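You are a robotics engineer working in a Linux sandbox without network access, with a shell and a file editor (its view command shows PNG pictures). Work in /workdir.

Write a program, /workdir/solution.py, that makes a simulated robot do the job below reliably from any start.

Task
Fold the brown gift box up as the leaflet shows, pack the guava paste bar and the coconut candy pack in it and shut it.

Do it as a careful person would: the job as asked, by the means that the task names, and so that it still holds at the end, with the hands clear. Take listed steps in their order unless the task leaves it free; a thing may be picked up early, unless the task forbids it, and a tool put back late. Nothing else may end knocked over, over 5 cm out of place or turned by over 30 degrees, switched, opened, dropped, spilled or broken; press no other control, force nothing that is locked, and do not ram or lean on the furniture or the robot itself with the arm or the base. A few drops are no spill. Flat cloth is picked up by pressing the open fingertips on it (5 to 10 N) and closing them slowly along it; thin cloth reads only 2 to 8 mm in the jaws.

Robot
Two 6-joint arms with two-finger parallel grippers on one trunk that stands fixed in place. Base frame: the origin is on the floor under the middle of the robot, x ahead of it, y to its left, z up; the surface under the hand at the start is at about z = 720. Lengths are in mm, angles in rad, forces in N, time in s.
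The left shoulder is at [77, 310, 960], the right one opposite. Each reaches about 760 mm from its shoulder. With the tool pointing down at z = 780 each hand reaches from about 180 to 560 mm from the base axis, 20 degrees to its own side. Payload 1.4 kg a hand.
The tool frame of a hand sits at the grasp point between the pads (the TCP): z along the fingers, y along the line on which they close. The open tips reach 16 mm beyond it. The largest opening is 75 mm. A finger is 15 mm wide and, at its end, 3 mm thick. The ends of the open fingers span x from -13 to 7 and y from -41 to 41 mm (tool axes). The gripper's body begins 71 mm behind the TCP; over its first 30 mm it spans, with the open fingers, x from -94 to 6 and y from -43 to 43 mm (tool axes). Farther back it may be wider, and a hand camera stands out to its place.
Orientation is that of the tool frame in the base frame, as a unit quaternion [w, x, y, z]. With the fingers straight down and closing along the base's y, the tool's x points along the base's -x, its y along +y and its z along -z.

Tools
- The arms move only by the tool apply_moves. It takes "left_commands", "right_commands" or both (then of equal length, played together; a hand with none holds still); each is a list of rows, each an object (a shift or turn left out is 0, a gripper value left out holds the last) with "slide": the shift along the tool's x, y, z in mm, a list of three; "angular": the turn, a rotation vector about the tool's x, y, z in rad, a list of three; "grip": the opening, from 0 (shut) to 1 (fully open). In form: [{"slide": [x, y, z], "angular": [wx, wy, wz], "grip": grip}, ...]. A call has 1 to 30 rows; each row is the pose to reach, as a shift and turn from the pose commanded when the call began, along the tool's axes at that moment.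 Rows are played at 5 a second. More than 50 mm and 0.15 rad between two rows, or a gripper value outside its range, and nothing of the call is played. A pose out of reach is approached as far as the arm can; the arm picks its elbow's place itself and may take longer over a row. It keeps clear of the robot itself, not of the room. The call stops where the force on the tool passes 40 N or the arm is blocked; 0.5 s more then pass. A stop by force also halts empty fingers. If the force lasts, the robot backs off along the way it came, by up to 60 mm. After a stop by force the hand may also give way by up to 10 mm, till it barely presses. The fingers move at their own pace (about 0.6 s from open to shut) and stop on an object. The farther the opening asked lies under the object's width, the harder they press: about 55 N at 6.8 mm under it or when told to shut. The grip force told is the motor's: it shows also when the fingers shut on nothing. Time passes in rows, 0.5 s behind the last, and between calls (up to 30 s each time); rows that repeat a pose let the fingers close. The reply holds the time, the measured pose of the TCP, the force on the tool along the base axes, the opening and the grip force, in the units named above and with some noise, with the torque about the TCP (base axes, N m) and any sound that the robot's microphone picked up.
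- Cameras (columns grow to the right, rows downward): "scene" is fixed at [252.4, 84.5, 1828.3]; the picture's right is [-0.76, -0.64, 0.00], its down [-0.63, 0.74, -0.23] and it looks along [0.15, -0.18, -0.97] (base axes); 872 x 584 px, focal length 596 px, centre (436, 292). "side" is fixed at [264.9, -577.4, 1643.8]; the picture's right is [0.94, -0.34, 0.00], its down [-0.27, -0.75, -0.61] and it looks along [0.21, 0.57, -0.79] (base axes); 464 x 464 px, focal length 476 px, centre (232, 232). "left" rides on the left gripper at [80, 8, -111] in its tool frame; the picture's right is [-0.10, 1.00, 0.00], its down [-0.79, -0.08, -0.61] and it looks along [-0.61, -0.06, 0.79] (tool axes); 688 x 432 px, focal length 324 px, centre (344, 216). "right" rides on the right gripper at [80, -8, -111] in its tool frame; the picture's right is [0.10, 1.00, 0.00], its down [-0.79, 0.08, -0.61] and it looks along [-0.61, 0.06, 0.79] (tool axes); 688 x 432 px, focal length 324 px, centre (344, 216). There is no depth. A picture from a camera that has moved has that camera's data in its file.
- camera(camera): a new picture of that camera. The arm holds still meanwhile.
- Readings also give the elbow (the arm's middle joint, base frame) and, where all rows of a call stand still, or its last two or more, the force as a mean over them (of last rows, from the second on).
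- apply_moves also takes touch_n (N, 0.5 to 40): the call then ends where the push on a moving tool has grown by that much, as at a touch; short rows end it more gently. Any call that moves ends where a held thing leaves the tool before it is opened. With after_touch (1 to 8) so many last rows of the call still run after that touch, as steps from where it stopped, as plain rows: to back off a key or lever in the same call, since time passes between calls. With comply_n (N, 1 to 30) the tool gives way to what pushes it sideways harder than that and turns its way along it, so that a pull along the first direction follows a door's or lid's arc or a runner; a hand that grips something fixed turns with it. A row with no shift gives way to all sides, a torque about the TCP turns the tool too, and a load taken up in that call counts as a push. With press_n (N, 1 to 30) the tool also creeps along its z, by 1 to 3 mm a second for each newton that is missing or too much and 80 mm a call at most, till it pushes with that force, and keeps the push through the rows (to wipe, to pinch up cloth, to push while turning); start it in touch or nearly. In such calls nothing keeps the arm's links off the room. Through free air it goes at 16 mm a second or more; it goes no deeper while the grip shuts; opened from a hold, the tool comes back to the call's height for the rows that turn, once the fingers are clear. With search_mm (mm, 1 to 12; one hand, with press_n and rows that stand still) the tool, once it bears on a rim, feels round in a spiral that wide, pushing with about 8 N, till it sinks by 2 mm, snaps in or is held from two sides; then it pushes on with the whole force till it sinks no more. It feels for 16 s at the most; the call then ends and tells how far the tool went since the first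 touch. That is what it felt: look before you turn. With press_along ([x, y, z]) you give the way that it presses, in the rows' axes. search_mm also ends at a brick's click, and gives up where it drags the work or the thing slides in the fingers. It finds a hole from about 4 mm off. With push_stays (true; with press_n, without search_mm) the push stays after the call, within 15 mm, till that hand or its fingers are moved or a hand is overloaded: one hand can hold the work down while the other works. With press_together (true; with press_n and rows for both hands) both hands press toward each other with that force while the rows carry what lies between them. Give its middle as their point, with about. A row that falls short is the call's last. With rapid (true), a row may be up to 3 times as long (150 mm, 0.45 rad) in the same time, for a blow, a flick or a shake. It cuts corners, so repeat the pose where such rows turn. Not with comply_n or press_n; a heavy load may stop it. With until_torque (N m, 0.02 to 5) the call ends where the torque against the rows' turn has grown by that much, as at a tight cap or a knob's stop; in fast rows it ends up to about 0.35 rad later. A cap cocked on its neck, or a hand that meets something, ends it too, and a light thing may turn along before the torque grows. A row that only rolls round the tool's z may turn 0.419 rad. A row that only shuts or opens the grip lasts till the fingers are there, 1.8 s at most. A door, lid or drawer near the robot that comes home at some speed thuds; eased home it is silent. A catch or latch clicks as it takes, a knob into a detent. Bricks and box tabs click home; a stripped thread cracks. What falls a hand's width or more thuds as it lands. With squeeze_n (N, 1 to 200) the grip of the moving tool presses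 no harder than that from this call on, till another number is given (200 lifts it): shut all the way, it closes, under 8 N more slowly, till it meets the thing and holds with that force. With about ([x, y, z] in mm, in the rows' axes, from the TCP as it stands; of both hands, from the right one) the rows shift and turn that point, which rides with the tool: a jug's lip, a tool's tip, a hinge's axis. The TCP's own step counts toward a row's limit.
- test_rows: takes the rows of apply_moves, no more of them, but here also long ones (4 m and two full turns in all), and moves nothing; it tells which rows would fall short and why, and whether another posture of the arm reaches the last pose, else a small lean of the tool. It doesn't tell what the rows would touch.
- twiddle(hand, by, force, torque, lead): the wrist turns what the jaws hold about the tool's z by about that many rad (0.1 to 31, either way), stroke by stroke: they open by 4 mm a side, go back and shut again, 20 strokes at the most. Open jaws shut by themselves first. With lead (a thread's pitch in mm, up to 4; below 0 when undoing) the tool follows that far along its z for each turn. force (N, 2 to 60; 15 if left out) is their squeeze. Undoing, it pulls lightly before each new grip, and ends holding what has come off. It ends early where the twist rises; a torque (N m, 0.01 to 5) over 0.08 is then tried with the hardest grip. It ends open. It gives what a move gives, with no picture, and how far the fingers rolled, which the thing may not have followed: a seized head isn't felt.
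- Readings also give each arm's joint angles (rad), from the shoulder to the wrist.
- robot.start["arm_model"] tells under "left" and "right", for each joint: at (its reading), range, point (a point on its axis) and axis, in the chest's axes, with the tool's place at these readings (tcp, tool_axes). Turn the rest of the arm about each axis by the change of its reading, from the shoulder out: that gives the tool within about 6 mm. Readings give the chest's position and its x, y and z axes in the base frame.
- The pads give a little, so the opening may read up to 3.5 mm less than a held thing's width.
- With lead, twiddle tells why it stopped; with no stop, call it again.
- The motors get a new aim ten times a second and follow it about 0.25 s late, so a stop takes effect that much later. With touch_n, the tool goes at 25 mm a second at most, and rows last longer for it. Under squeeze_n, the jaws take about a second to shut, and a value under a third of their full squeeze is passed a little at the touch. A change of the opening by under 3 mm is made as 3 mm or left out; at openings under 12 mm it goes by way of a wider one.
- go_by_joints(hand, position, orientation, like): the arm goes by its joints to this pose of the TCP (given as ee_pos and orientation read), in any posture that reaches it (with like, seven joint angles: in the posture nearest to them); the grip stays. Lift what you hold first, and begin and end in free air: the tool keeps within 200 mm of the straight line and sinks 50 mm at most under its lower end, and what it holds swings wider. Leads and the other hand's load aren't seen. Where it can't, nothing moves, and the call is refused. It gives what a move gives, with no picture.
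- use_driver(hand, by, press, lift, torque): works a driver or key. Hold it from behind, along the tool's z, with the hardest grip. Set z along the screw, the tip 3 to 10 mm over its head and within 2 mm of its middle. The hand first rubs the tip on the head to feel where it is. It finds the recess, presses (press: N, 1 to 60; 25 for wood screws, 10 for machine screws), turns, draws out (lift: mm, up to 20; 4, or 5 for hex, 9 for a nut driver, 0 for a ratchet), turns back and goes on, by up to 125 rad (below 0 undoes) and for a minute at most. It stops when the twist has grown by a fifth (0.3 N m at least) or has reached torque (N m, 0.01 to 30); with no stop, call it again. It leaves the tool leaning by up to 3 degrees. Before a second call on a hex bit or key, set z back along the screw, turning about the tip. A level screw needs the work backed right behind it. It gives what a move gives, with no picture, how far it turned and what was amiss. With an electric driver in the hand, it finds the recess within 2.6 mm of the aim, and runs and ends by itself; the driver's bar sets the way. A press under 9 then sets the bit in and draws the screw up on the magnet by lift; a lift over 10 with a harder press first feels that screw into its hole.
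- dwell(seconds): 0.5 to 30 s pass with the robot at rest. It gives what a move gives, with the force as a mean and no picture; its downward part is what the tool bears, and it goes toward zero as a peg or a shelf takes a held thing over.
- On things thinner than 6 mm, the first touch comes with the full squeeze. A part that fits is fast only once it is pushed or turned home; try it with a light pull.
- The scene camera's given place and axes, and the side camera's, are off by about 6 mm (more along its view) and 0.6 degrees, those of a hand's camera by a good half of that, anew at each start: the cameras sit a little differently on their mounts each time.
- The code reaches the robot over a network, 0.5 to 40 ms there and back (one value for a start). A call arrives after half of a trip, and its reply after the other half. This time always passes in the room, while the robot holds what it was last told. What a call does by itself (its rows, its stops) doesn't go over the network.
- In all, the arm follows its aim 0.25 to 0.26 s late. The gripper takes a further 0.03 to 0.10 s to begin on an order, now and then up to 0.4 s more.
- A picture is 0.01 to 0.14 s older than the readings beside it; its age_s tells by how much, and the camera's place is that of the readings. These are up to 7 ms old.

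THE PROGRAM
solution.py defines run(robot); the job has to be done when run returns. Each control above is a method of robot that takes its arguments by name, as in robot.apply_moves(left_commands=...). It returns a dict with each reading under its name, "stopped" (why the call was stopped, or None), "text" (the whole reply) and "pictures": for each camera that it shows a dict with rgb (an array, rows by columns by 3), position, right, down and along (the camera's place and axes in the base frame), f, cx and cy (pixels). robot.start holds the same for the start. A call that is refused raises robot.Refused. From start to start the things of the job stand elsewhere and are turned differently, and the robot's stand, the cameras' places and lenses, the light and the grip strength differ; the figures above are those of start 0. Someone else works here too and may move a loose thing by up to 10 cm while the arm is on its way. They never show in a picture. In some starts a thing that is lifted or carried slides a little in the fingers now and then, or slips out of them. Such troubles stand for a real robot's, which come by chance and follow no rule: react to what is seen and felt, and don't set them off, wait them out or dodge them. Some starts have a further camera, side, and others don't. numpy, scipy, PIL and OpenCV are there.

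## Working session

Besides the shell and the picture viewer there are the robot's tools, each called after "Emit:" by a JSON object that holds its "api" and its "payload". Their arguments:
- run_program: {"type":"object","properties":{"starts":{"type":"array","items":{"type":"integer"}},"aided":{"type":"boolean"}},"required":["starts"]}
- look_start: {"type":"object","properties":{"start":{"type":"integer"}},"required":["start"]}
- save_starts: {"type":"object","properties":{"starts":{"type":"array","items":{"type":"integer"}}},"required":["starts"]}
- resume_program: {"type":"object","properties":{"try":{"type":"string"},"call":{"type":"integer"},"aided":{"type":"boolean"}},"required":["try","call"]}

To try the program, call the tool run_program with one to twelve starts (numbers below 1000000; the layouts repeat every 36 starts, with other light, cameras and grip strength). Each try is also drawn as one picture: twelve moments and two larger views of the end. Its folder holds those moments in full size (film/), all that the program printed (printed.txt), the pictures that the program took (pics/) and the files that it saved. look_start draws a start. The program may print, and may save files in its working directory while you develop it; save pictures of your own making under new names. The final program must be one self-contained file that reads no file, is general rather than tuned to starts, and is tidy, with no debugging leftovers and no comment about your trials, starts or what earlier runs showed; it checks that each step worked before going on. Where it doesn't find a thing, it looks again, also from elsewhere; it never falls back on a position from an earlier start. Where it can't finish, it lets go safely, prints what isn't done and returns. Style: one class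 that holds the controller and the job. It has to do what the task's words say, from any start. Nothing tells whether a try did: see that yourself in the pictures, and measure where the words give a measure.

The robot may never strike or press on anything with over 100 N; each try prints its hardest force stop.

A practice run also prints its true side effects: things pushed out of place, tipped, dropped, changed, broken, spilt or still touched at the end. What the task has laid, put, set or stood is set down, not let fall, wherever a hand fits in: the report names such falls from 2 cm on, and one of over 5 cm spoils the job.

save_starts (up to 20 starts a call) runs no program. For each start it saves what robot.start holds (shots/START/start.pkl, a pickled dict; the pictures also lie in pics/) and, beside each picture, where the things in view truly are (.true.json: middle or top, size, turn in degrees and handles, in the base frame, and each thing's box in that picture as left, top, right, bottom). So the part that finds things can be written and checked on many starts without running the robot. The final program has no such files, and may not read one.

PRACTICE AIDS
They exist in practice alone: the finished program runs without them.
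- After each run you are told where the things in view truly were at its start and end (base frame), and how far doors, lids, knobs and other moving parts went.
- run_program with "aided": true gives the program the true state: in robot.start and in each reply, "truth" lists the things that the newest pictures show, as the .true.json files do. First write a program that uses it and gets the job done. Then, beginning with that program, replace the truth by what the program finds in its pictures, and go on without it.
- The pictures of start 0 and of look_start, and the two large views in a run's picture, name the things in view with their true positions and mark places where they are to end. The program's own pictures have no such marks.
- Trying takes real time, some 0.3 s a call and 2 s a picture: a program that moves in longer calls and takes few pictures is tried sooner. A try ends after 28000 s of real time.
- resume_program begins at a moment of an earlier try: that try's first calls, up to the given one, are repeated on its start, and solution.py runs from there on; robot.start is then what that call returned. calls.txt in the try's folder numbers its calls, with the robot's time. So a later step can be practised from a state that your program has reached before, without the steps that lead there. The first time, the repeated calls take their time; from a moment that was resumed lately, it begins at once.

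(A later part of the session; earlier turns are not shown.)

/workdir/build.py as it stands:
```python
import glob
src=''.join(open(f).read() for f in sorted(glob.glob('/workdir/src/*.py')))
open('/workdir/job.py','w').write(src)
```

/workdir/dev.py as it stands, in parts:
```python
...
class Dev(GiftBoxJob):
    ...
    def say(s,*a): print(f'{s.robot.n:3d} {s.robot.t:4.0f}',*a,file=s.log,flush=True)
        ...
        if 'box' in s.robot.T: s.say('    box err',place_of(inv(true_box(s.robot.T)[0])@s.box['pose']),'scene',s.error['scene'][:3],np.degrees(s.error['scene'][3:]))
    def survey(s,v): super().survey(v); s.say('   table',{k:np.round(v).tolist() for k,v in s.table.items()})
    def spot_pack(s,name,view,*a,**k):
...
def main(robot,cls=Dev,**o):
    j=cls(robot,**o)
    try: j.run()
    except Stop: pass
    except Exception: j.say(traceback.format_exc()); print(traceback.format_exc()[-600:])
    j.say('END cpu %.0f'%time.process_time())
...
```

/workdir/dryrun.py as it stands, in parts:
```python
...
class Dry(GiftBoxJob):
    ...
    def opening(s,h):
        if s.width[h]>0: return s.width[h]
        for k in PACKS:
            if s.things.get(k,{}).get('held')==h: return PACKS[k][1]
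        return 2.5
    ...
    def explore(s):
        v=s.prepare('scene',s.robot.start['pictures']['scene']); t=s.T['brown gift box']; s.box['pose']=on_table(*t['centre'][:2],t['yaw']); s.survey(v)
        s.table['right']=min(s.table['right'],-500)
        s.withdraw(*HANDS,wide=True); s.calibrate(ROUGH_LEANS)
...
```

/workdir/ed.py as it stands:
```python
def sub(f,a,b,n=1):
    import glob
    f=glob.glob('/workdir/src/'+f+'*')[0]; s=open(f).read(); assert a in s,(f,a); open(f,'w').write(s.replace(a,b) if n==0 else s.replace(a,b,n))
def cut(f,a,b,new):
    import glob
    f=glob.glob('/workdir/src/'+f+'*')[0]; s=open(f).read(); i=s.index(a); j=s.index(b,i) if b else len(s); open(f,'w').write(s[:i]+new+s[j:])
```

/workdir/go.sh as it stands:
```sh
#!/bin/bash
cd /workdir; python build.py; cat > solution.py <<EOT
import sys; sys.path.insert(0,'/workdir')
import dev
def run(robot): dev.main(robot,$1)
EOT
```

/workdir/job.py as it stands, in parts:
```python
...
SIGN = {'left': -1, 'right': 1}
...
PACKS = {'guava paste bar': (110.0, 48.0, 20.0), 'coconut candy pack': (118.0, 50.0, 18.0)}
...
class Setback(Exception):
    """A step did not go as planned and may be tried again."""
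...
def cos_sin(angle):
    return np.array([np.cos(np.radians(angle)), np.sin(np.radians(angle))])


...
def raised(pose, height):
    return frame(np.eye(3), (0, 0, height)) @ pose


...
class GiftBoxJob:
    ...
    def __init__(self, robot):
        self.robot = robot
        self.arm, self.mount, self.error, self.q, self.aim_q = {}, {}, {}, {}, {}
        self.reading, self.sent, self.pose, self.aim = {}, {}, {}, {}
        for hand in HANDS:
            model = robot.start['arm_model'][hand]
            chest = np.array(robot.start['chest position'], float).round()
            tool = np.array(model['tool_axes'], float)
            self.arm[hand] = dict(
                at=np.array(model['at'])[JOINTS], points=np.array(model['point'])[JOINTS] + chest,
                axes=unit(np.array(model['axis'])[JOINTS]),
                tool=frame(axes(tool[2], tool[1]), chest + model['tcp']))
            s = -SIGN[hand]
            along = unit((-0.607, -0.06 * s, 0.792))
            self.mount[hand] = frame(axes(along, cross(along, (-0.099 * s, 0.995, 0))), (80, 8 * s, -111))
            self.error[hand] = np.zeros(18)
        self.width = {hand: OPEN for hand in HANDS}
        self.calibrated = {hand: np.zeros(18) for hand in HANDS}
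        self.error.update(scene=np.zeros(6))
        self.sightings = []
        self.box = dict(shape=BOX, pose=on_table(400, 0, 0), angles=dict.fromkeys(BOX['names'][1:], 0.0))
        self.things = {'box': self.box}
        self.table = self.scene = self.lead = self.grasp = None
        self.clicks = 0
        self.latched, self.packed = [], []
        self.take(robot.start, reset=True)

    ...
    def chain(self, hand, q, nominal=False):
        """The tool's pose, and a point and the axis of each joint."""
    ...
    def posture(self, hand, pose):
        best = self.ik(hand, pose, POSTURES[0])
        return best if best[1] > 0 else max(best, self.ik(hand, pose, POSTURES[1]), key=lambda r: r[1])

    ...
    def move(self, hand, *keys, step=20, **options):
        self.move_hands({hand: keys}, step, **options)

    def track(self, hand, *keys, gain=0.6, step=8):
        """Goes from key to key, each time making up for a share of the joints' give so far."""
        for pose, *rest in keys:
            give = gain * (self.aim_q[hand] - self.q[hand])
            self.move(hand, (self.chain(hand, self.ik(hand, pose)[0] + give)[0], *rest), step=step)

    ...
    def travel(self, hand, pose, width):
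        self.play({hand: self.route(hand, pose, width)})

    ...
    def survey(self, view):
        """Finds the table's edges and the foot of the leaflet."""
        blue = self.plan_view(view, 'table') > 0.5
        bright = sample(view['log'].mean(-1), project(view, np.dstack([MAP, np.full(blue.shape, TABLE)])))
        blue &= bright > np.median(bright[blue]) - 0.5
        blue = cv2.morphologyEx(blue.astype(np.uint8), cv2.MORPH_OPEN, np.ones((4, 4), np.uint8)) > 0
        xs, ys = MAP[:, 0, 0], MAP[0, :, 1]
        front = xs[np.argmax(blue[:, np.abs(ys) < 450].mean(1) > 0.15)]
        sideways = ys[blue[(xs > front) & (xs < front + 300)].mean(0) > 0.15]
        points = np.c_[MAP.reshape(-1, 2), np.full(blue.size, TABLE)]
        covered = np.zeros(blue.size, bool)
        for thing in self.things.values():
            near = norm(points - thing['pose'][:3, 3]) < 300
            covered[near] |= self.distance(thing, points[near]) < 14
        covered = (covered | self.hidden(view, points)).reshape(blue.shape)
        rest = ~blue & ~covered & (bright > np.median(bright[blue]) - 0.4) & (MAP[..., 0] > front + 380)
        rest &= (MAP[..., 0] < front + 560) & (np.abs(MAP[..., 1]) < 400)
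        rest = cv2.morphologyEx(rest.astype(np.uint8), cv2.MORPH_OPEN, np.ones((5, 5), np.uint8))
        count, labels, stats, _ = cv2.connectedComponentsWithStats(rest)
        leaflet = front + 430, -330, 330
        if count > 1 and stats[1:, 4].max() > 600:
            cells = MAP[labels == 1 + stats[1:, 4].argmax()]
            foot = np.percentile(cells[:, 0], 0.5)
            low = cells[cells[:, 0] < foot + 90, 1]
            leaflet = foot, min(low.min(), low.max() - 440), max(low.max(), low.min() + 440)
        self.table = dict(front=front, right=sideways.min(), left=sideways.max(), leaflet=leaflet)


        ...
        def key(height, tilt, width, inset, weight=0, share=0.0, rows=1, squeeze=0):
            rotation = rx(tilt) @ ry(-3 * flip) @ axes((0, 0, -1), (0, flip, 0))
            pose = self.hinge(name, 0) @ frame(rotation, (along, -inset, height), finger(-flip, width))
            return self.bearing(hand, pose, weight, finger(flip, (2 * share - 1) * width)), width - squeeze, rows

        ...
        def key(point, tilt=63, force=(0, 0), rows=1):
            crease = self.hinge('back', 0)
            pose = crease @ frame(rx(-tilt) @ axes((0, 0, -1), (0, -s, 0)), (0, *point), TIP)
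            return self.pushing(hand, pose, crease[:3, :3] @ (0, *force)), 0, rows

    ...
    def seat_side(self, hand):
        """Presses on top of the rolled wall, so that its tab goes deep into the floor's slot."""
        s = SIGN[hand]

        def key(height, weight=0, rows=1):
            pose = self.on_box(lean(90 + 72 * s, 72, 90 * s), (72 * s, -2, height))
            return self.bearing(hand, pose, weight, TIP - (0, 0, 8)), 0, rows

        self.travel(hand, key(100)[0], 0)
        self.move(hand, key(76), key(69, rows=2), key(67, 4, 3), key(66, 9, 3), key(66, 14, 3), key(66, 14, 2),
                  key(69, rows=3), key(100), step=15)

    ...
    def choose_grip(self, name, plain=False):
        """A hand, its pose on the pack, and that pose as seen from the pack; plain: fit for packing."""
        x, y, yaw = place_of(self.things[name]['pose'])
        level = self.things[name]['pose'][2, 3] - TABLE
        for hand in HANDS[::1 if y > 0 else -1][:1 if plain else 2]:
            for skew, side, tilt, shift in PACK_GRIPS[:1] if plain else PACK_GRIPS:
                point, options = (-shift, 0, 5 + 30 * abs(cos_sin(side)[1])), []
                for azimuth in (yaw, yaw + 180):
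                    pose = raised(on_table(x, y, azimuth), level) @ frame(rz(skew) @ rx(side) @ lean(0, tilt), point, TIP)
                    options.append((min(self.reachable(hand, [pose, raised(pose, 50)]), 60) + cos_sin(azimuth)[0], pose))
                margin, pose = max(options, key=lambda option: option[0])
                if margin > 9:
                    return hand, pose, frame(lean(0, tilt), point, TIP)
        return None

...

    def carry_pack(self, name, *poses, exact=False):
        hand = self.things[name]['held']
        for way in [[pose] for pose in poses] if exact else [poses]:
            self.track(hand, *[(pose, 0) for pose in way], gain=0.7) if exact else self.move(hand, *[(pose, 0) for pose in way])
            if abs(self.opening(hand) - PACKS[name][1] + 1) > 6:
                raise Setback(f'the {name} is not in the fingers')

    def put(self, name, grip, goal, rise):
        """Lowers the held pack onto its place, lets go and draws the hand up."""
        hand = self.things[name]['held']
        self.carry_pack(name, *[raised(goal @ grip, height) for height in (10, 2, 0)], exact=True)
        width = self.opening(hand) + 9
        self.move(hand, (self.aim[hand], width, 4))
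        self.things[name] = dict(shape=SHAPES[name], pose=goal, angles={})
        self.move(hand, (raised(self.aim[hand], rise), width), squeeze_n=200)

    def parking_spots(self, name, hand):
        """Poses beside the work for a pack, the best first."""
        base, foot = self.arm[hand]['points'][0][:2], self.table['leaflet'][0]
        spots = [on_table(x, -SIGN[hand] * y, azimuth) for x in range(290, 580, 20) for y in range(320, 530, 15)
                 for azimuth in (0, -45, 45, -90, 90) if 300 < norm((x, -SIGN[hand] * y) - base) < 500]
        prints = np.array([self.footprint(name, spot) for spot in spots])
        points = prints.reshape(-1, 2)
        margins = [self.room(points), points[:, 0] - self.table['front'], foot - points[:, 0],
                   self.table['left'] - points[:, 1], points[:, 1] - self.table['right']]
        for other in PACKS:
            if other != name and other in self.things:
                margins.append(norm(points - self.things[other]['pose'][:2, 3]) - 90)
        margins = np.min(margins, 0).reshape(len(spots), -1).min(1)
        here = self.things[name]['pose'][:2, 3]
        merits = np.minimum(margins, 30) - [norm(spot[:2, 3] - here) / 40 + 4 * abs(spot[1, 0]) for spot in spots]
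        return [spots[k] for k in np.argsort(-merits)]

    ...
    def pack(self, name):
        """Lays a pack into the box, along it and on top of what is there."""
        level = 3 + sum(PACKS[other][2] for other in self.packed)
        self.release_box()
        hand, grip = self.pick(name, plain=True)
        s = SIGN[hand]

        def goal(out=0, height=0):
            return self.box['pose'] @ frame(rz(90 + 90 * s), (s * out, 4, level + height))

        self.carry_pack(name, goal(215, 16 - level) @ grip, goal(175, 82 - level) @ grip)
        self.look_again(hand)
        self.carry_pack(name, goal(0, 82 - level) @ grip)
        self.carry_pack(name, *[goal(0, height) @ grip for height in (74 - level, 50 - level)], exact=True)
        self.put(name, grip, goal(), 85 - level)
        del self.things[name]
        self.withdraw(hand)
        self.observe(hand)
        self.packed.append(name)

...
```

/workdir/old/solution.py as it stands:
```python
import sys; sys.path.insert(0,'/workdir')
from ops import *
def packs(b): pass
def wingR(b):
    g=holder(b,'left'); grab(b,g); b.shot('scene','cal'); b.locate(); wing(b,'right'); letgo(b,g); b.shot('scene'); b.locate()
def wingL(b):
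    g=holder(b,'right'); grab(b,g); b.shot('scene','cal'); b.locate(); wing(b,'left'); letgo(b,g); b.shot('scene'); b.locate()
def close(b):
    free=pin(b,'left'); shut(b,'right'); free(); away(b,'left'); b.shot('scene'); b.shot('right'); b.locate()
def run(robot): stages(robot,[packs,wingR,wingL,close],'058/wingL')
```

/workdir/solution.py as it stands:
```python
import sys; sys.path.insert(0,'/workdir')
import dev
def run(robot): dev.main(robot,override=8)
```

```bash
cd /workdir; for d in $(ls -d runs/* | tail -4); do echo $d $(stat -c %y $d/solution.py $d/log.txt | cut -c12-19); tail -1 $d/log.txt; done; cat runs/062*/log.txt | cut -c1-230
```

```text
runs/062_start0 03:28:23 03:29:18
 36   47 END cpu 6
runs/062_start24 03:28:23 03:29:18
 36   46 END cpu 6
runs/062_start26 03:28:23 03:29:21
 36   49 END cpu 6
runs/062_start7 03:28:24 03:29:18
 36   48 END cpu 6
  0    0 ck 0
  0    0 ## find the blank cpu 0
  0    0    table {'front': 280.0, 'right': -660.0, 'left': 528.0, 'leaflet': [724.0, -396.0, 44.0]}
  2    2    table {'front': 280.0, 'right': -660.0, 'left': 528.0, 'leaflet': [720.0, -396.0, 44.0]}
  3    2   obs explore/calibrate [401.2 -31.2 -73.3]  err[12.4 -0.8  0.7] 
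 18   20    tips left [-1.4  1.   2.1]
 34   42    tips right [ 6.4 -0.9 -4.2]
 36   47   obs explore/calibrate [401.2 -31.2 -73.3]  err[12.4 -0.8  0.7] 
 36   47    adjust 0s l0.9 l1.1 l0.9 l1.4 l1.9 r0.8 r1.0 r0.5 r0.3 r1.6 s9.4
 36   47     left [ 0.3 -1.  -0.5 -1.2  0.6  2.2] [-1.1 -1.5 -4.1] [ 0.6 -0.7 -0. ] [0.1 0.  0. ] [-0.1 -0.  -0.1]
 36   47     right [ 0.3 -0.7 -0.3 -0.3  1.9  1.2] [ 3.1  2.  -3. ] [-0.  -0.5  0. ] [-0.  -0.1  0. ] [-0.  -0.1  0.1]
 36   47     box err [1.4 1.  0.4] scene [3.7 2.  1.2] [-0.3  0.3  0.3]
 36   47    table {'front': 280.0, 'right': -660.0, 'left': 528.0, 'leaflet': [720.0, -396.0, 44.0]}
 36   47 ck 36
 36   47 Traceback (most recent call last):
  File "/workdir/dev.py", line 116, in main
    try: j.run()
         ~~~~~^^
  File "/workdir/job.py", line 1737, in run
    self.work()
    ~~~~~~~~~^^
  File "/workdir/job.py", line 1719, in work
    self.place_blank(12, 5)
    ~~~~~~~~~~~~~~~~^^^^^^^
  File "/workdir/job.py", line 1709, in place_blank
    self.until('turn the blank', lambda: self.lies_at(self.flat_place(), distance, angle), self.stroke, tries=9)
    ~~~~~~~~~~^^^^^^^^^^^^^^^^^^^^^^^^^^^^^^^^^^^^^^^^^^^^^^^^^^^^^^^^^^^^^^^^^^^^^^^^^^^^^^^^^^^^^^^^^^^^^^^^^^
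  File "/workdir/dev.py", line 71, in until
    try: super().until(aim,done,wrapped,*a,**k)
         ~~~~~~~~~~~~~^^^^^^^^^^^^^^^^^^^^^^^^^
  File "/workdir/job.py", line 1697, in until
    self.make_room()
    ~~~~~~~~~~~~~~^^
  File "/workdir/job.py", line 1650, in make_room
    self.until(f'move the {name} aside', lambda: not self.misplaced(name), self.park, name, tidy=False, tries=4)
    ~~~~~~~~~~^^^^^^^^^^^^^^^^^^^^^^^^^^^^^^^^^^^^^^^^^^^^^^^^^^^^^^^^^^^^^^^^^^^^^^^^^^^^^^^^^^^^^^^^^^^^^^^^^^
  File "/workdir/dev.py", line 71, in until
    try: super().until(aim,done,wrapped,*a,**k)
         ~~~~~~~~~~~~~^^^^^^^^^^^^^^^^^^^^^^^^^
  File "/workdir/job.py", line 1693, in until
    if done():
       ~~~~^^
  File "/workdir/job.py", line 1650, in <lambda>
    self.until(f'move the {name} aside', lambda: not self.misplaced(name), self.park, name, tidy=False, tries=4)
                                                     ~~~~~~~~~~~~~~^^^^^^
  File "/workdir/job.py", line 1638, in misplaced
    moved = name not in self.parked or norm(pack['pose'][:2, 3] - self.parked[name]) > 25
                        ^^^^^^^^^^^
AttributeError: 'Dev' object has no attribute 'parked'. Did you mean: 'packed'?

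 36   47 END cpu 6
  0    0 ck 0
  0    0 ## find the blank cpu 0
  0    0    table {'front': 216.0, 'right': -668.0, 'left': 532.0, 'leaflet': [680.0, -300.0, 164.0]}
  2    4    table {'front': 216.0, 'right': -668.0, 'left': 532.0, 'leaflet': [680.0, -300.0, 164.0]}
  3    4   obs explore/calibrate [ 353.1  -18.5 -140.8]  err[ 1.1 -1.5  0.2] 
 18   21    tips left [-3.6  4.3 -0.1]
 34   42    tips right [-3.6 -2.2  1.1]
 36   46   obs explore/calibrate [ 353.1  -18.5 -140.8]  err[ 1.1 -1.5  0.2] 
 36   46    adjust 1s l0.5 l2.1 l1.0 l0.8 l1.5 r0.6 r0.8 r0.4 r0.6 r0.8 s6.4
 36   46     left [ 0.6 -1.  -0.2 -3.6 -0.3 -1. ] [-4.5  0.3 -2.2] [ 0.3 -0.8 -0.1] [-0.  0. -0.] [ 0.1 -0.2 -0. ]
 36   46     right [-0.8 -0.3  0.1 -0.2 -0.3  0.5] [4.8 0.8 0.2] [ 0.  -0.5 -0.1] [-0.  0. -0.] [ 0.1  0.2 -0. ]
 36   46     box err [-1.5  3.5 -0.3] scene [-2.2  1.4  5.1] [-0.   0.1  0.4]
 36   46    table {'front': 216.0, 'right': -668.0, 'left': 532.0, 'leaflet': [680.0, -300.0, 164.0]}
 36   46 ck 36
 36   46 Traceback (most recent call last):
  File "/workdir/dev.py", line 116, in main
    try: j.run()
         ~~~~~^^
  File "/workdir/job.py", line 1737, in run
    self.work()
    ~~~~~~~~~^^
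  File "/workdir/job.py", line 1719, in work
    self.place_blank(12, 5)
    ~~~~~~~~~~~~~~~~^^^^^^^
  File "/workdir/job.py", line 1709, in place_blank
    self.until('turn the blank', lambda: self.lies_at(self.flat_place(), distance, angle), self.stroke, tries=9)
    ~~~~~~~~~~^^^^^^^^^^^^^^^^^^^^^^^^^^^^^^^^^^^^^^^^^^^^^^^^^^^^^^^^^^^^^^^^^^^^^^^^^^^^^^^^^^^^^^^^^^^^^^^^^^
  File "/workdir/dev.py", line 71, in until
    try: super().until(aim,done,wrapped,*a,**k)
         ~~~~~~~~~~~~~^^^^^^^^^^^^^^^^^^^^^^^^^
  File "/workdir/job.py", line 1697, in until
    self.make_room()
    ~~~~~~~~~~~~~~^^
  File "/workdir/job.py", line 1650, in make_room
    self.until(f'move the {name} aside', lambda: not self.misplaced(name), self.park, name, tidy=False, tries=4)
    ~~~~~~~~~~^^^^^^^^^^^^^^^^^^^^^^^^^^^^^^^^^^^^^^^^^^^^^^^^^^^^^^^^^^^^^^^^^^^^^^^^^^^^^^^^^^^^^^^^^^^^^^^^^^
  File "/workdir/dev.py", line 71, in until
    try: super().until(aim,done,wrapped,*a,**k)
         ~~~~~~~~~~~~~^^^^^^^^^^^^^^^^^^^^^^^^^
  File "/workdir/job.py", line 1693, in until
    if done():
       ~~~~^^
  File "/workdir/job.py", line 1650, in <lambda>
    self.until(f'move the {name} aside', lambda: not self.misplaced(name), self.park, name, tidy=False, tries=4)
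                                                     ~~~~~~~~~~~~~~^^^^^^
  File "/workdir/job.py", line 1638, in misplaced
    moved = name not in self.parked or norm(pack['pose'][:2, 3] - self.parked[name]) > 25
                        ^^^^^^^^^^^
AttributeError: 'Dev' object has no attribute 'parked'. Did you mean: 'packed'?

 36   46 END cpu 6
  0    0 ck 0
  0    0 ## find the blank cpu 0
  0    0    table {'front': 360.0, 'right': -568.0, 'left': 636.0, 'leaflet': [832.0, -288.0, 372.0]}
  2    4    table {'front': 360.0, 'right': -568.0, 'left': 636.0, 'leaflet': [832.0, -288.0, 372.0]}
  3    4   obs explore/calibrate [544.2   3.   72.4]  err[-0.8  0.  -0.6] 
 18   22    tips left [ 5.1  1.6 -7.2]
 34   44    tips right [-0.3  0.8 -1.7]
 36   49   obs explore/calibrate [544.2   3.   72.4]  err[-0.8  0.  -0.6] 
 36   49    adjust 0s l0.9 l0.6 l0.8 l0.7 l1.3 r1.3 r0.6 r0.4 r2.1 r1.4 s4.2
 36   49     left [-1.  -0.1  0.   0.6 -1.5  0.7] [ 3.8  0.5 -2.4] [ 0.3 -1.1  0.2] [-0.1  0.   0.1] [ 0.1 -0.3 -0.1]
 36   49     right [ 0.5 -0.6 -0.5 -2.4  0.1  1. ] [-5.6  0.2 -2.4] [-0.6 -0.8  0.1] [ 0.1 -0.   0. ] [ 0.  -0.2  0. ]
 36   49     box err [3.7 0.4 0.1] scene [-1.4  0.  13.7] [-0.  -0.2 -0.7]
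 36   49    table {'front': 360.0, 'right': -568.0, 'left': 636.0, 'leaflet': [832.0, -288.0, 372.0]}
 36   49 ck 36
 36   49 Traceback (most recent call last):
  File "/workdir/dev.py", line 116, in main
    try: j.run()
         ~~~~~^^
  File "/workdir/job.py", line 1737, in run
    self.work()
    ~~~~~~~~~^^
  File "/workdir/job.py", line 1719, in work
    self.place_blank(12, 5)
    ~~~~~~~~~~~~~~~~^^^^^^^
  File "/workdir/job.py", line 1709, in place_blank
    self.until('turn the blank', lambda: self.lies_at(self.flat_place(), distance, angle), self.stroke, tries=9)
    ~~~~~~~~~~^^^^^^^^^^^^^^^^^^^^^^^^^^^^^^^^^^^^^^^^^^^^^^^^^^^^^^^^^^^^^^^^^^^^^^^^^^^^^^^^^^^^^^^^^^^^^^^^^^
  File "/workdir/dev.py", line 71, in until
    try: super().until(aim,done,wrapped,*a,**k)
         ~~~~~~~~~~~~~^^^^^^^^^^^^^^^^^^^^^^^^^
  File "/workdir/job.py", line 1697, in until
    self.make_room()
    ~~~~~~~~~~~~~~^^
  File "/workdir/job.py", line 1650, in make_room
    self.until(f'move the {name} aside', lambda: not self.misplaced(name), self.park, name, tidy=False, tries=4)
    ~~~~~~~~~~^^^^^^^^^^^^^^^^^^^^^^^^^^^^^^^^^^^^^^^^^^^^^^^^^^^^^^^^^^^^^^^^^^^^^^^^^^^^^^^^^^^^^^^^^^^^^^^^^^
  File "/workdir/dev.py", line 71, in until
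    try: super().until(aim,done,wrapped,*a,**k)
         ~~~~~~~~~~~~~^^^^^^^^^^^^^^^^^^^^^^^^^
  File "/workdir/job.py", line 1693, in until
    if done():
       ~~~~^^
  File "/workdir/job.py", line 1650, in <lambda>
    self.until(f'move the {name} aside', lambda: not self.misplaced(name), self.park, name, tidy=False, tries=4)
                                                     ~~~~~~~~~~~~~~^^^^^^
  File "/workdir/job.py", line 1638, in misplaced
    moved = name not in self.parked or norm(pack['pose'][:2, 3] - self.parked[name]) > 25
                        ^^^^^^^^^^^
AttributeError: 'Dev' object has no attribute 'parked'. Did you mean: 'packed'?

 36   49 END cpu 6
  0    0 ck 0
  0    0 ## find the blank cpu 0
  0    0    table {'front': 332.0, 'right': -412.0, 'left': 612.0, 'leaflet': [740.0, -244.0, 320.0]}
  2    3    table {'front': 332.0, 'right': -564.0, 'left': 612.0, 'leaflet': [740.0, -244.0, 324.0]}
  3    3   obs explore/calibrate [535.7 -39.1 101.5]  err[15.7 -3.1 -0.5] 
 18   22    tips left [ 2.5 -4.7 -5.9]
 34   44    tips right [ 3.5  0.8 -1.1]
 36   48   obs explore/calibrate [535.7 -39.1 101.5]  err[15.7 -3.1 -0.5] 
 36   48    adjust 1s l1.4 l1.4 l1.1 l1.8 l1.8 r0.6 r0.4 r1.0 r0.4 r1.0 s10.3
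 36   48     left [-0.  -0.1 -0.3  2.6  0.9 -0.3] [ 5.6 -1.7 -2.6] [ 0.  -0.9 -0. ] [0.1 0.1 0.1] [ 0.   0.  -0.1]
 36   48     right [ 0.   0.1 -0.5  0.2 -0.   1.4] [-1.8  1.5 -3.8] [-0.4 -1.3  0. ] [ 0.  -0.   0.1] [-0.1 -0.4  0. ]
 36   48     box err [ 2.7  5.1 -0. ] scene [5.7 5.6 1.8] [-0.5  0.4 -0.5]
 36   48    table {'front': 332.0, 'right': -564.0, 'left': 612.0, 'leaflet': [740.0, -244.0, 324.0]}
 36   48 ck 36
 36   48 Traceback (most recent call last):
  File "/workdir/dev.py", line 116, in main
    try: j.run()
         ~~~~~^^
  File "/workdir/job.py", line 1737, in run
    self.work()
    ~~~~~~~~~^^
  File "/workdir/job.py", line 1719, in work
    self.place_blank(12, 5)
    ~~~~~~~~~~~~~~~~^^^^^^^
  File "/workdir/job.py", line 1709, in place_blank
    self.until('turn the blank', lambda: self.lies_at(self.flat_place(), distance, angle), self.stroke, tries=9)
    ~~~~~~~~~~^^^^^^^^^^^^^^^^^^^^^^^^^^^^^^^^^^^^^^^^^^^^^^^^^^^^^^^^^^^^^^^^^^^^^^^^^^^^^^^^^^^^^^^^^^^^^^^^^^
  File "/workdir/dev.py", line 71, in until
    try: super().until(aim,done,wrapped,*a,**k)
         ~~~~~~~~~~~~~^^^^^^^^^^^^^^^^^^^^^^^^^
  File "/workdir/job.py", line 1697, in until
    self.make_room()
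    ~~~~~~~~~~~~~~^^
  File "/workdir/job.py", line 1650, in make_room
    self.until(f'move the {name} aside', lambda: not self.misplaced(name), self.park, name, tidy=False, tries=4)
    ~~~~~~~~~~^^^^^^^^^^^^^^^^^^^^^^^^^^^^^^^^^^^^^^^^^^^^^^^^^^^^^^^^^^^^^^^^^^^^^^^^^^^^^^^^^^^^^^^^^^^^^^^^^^
  File "/workdir/dev.py", line 71, in until
    try: super().until(aim,done,wrapped,*a,**k)
         ~~~~~~~~~~~~~^^^^^^^^^^^^^^^^^^^^^^^^^
  File "/workdir/job.py", line 1693, in until
    if done():
       ~~~~^^
  File "/workdir/job.py", line 1650, in <lambda>
    self.until(f'move the {name} aside', lambda: not self.misplaced(name), self.park, name, tidy=False, tries=4)
                                                     ~~~~~~~~~~~~~~^^^^^^
  File "/workdir/job.py", line 1638, in misplaced
    moved = name not in self.parked or norm(pack['pose'][:2, 3] - self.parked[name]) > 25
                        ^^^^^^^^^^^
AttributeError: 'Dev' object has no attribute 'parked'. Did you mean: 'packed'?

 36   48 END cpu 6
```

```bash
cd /workdir; python - <<'EOF'
from ed import *
sub('a',"self.latched, self.packed = [], []","") if 0 else None
import glob
print([f for f in glob.glob('src/*') if 'self.latched, self.packed = [], []' in open(f).read()])
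sub('b',"self.latched, self.packed = [], []","self.latched, self.packed, self.parked = [], [], {}")
sub('c',"""        self.table = dict(front=front, right=sideways.min(), left=sideways.max(), leaflet=leaflet)""","""        sideways = [*sideways, *(self.table['sides'] if self.table else ())]
        self.table = dict(front=front, sides=(min(sideways), max(sideways)), leaflet=leaflet)""")
sub('g',"self.table['left'] - points[:, 1], points[:, 1] - self.table['right']","self.table['sides'][1] - points[:, 1], points[:, 1] - self.table['sides'][0]")
s=open('dryrun.py').read()
s=s.replace("s.table['right']=min(s.table['right'],-500)","s.table['sides']=(min(s.table['sides'][0],-500),s.table['sides'][1])")
open('dryrun.py','w').write(s)
sub('f',"self.travel(hand, key(100)[0], 0)","self.travel(hand, key(92)[0], 0)")
sub('f',"key(69, rows=3), key(100), step=15)","key(69, rows=3), key(92), step=15)")
s=open('dev.py').read()
s=s.replace("j.say(traceback.format_exc()); print(traceback.format_exc()[-600:])","j.say([l.strip() for l in traceback.format_exc().split('\\n') if 'File' in l][-4:],traceback.format_exc().split('\\n')[-2]); print('EXCEPTION')")
s=s.replace("def survey(s,v): super().survey(v); s.say(","def survey(s,v): super().survey(v); s.sightings and s.say(")
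open('dev.py','w').write(s)
EOF
python build.py; python dryrun.py 18 21 26 34 7| cut -c1-200; ./go.sh "override=8"
```

```text
['src/b_arm.py']
== 18 The box is folded, packed and shut.
left [386.  -8. 360.] 425 calls 333 sim 720 pics 131 cpu 7 +++++ +++++ g[550. 320.  90.] c[ 530. -440.    0.] S S -+++++++ -+++++++
    withdraw:right head -5.7 call1 row0/4 ball19 [ 138. -509. 1088.   24.]
    place_blank/park/carry_pack:left joint6 -2.77 call21 row27/28
    park/put/carry_pack:left joint6 -2.77 call22 row0/1
    place_blank/park/put:left joint6 -2.77 call25 row0/4
    place_blank/park/withdraw:left joint6 -2.66 call27 row0/40
    build_side/seat_side/travel:right clear 5.09 row16/20 other137 box5
    pack/carry_pack:left joint6 -3.41 call232 row8/9
    pack/put/carry_pack:left joint6 -3.41 call235 row0/5
    pack/put:left joint6 -3.41 call238 row0/4
    pack/withdraw:left joint6 -3.29 call240 row0/67
== 21 The box is folded, packed and shut.
left [386.  -8. 360.] 425 calls 327 sim 680 pics 129 cpu 6 +++++ +++++ g[550. 365. -90.] c[ 510. -410.    0.] S -+++++++ -+++++++
    build_side/seat_side/travel:right clear 5.09 row16/20 other137 box5
== 26 The box is folded, packed and shut.
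left [415.  25. 360.] 435.0 calls 333 sim 694 pics 131 cpu 6 +++++ +++++ g[510. 485.   0.] c[ 470. -410.    0.] S S -+++++++ -+++++++
    raise_back:left joint4 -0.03 call89 row2/7
    build_side/seat_side/travel:right clear 6.56 row0/20 other87 box7
== 34 The box is folded, packed and shut.
right [386.   8. 180.] 425 calls 333 sim 715 pics 131 cpu 6 +++++ +++++ g[550. 320.  90.] c[ 410. -485.    0.] S S -+++++++ -+++++++
    build_side/seat_side/travel:left clear 5.08 row16/20 other137 box5
    pack/carry_pack:left joint6 -3.41 call232 row8/9
    pack/put/carry_pack:left joint6 -3.41 call235 row0/5
    pack/put:left joint6 -3.41 call238 row0/4
    pack/withdraw:left joint6 -3.29 call240 row0/67
== 7 The box is folded, packed and shut.
right [387.   7. 180.] 425 calls 333 sim 697 pics 131 cpu 6 +++++ +++++ g[490. 410.   0.] c[ 550. -350.   90.] S S -+++++++ -+++++++
    build_side/seat_side/travel:left clear 5.09 row16/20 other137 box5
```

```bash
cd /workdir; python - <<'EOF'
from ed import *
sub('g',"(0, -45, 45, -90, 90)","(0, -45, 45, 90 * SIGN[hand])")
sub('g',"+ cos_sin(azimuth)[0], pose))","+ cos_sin(azimuth - 45 * SIGN[hand])[0], pose))")
cut('g',"    def carry_pack","    def put(","""    def check_hold(self, name):
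        if abs(self.opening(self.things[name]['held']) - PACKS[name][1] + 1) > 6:
            raise Setback(f'the {name} is not in the fingers')

    def carry_pack(self, name, pose, *further):
        \"\"\"Carries the pack in a straight line, turning it the way round that the wrist allows.\"\"\"
        hand = self.things[name]['held']
        halfway = self.chain(hand, (self.aim_q[hand] + self.posture(hand, pose)[0]) / 2)[0]
        halfway[:3, 3] = (self.aim[hand][:3, 3] + pose[:3, 3]) / 2
        self.move(hand, *[(key, 0) for key in (halfway, pose, *further)])
        self.check_hold(name)

    def lower_pack(self, name, *poses):
        for pose in poses:
            self.track(self.things[name]['held'], (pose, 0), gain=0.7)
            self.check_hold(name)

""")
sub('g',"self.carry_pack(name, *[raised(goal @ grip, height) for height in (10, 2, 0)], exact=True)","self.lower_pack(name, *[raised(goal @ grip, height) for height in (10, 2, 0)])")
sub('g',"self.carry_pack(name, *[goal(0, height) @ grip for height in (74 - level, 50 - level)], exact=True)","self.lower_pack(name, *[goal(0, height) @ grip for height in (74 - level, 50 - level)])")
EOF
python build.py; python dryrun.py 18 34 7| cut -c1-200; ./go.sh "override=8"
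```

```text
== 18 The box is folded, packed and shut.
left [386.  -8. 360.] 425 calls 333 sim 698 pics 131 cpu 6 +++++ +++++ g[550. 320. -90.] c[ 530. -440.    0.] S S -+++++++ -+++++++
    withdraw:right head -5.7 call1 row0/4 ball19 [ 138. -509. 1088.   24.]
    build_side/seat_side/travel:right clear 5.09 row16/20 other137 box5
== 34 The box is folded, packed and shut.
right [386.   8. 180.] 425 calls 333 sim 699 pics 131 cpu 6 +++++ +++++ g[550. 320. -90.] c[ 410. -485.    0.] S S -+++++++ -+++++++
    build_side/seat_side/travel:left clear 5.08 row16/20 other137 box5
== 7 The box is folded, packed and shut.
right [387.   7. 180.] 425 calls 333 sim 698 pics 131 cpu 6 +++++ +++++ g[490. 410.   0.] c[ 550. -350.   90.] S S -+++++++ -+++++++
    build_side/seat_side/travel:left clear 5.09 row16/20 other137 box5
```

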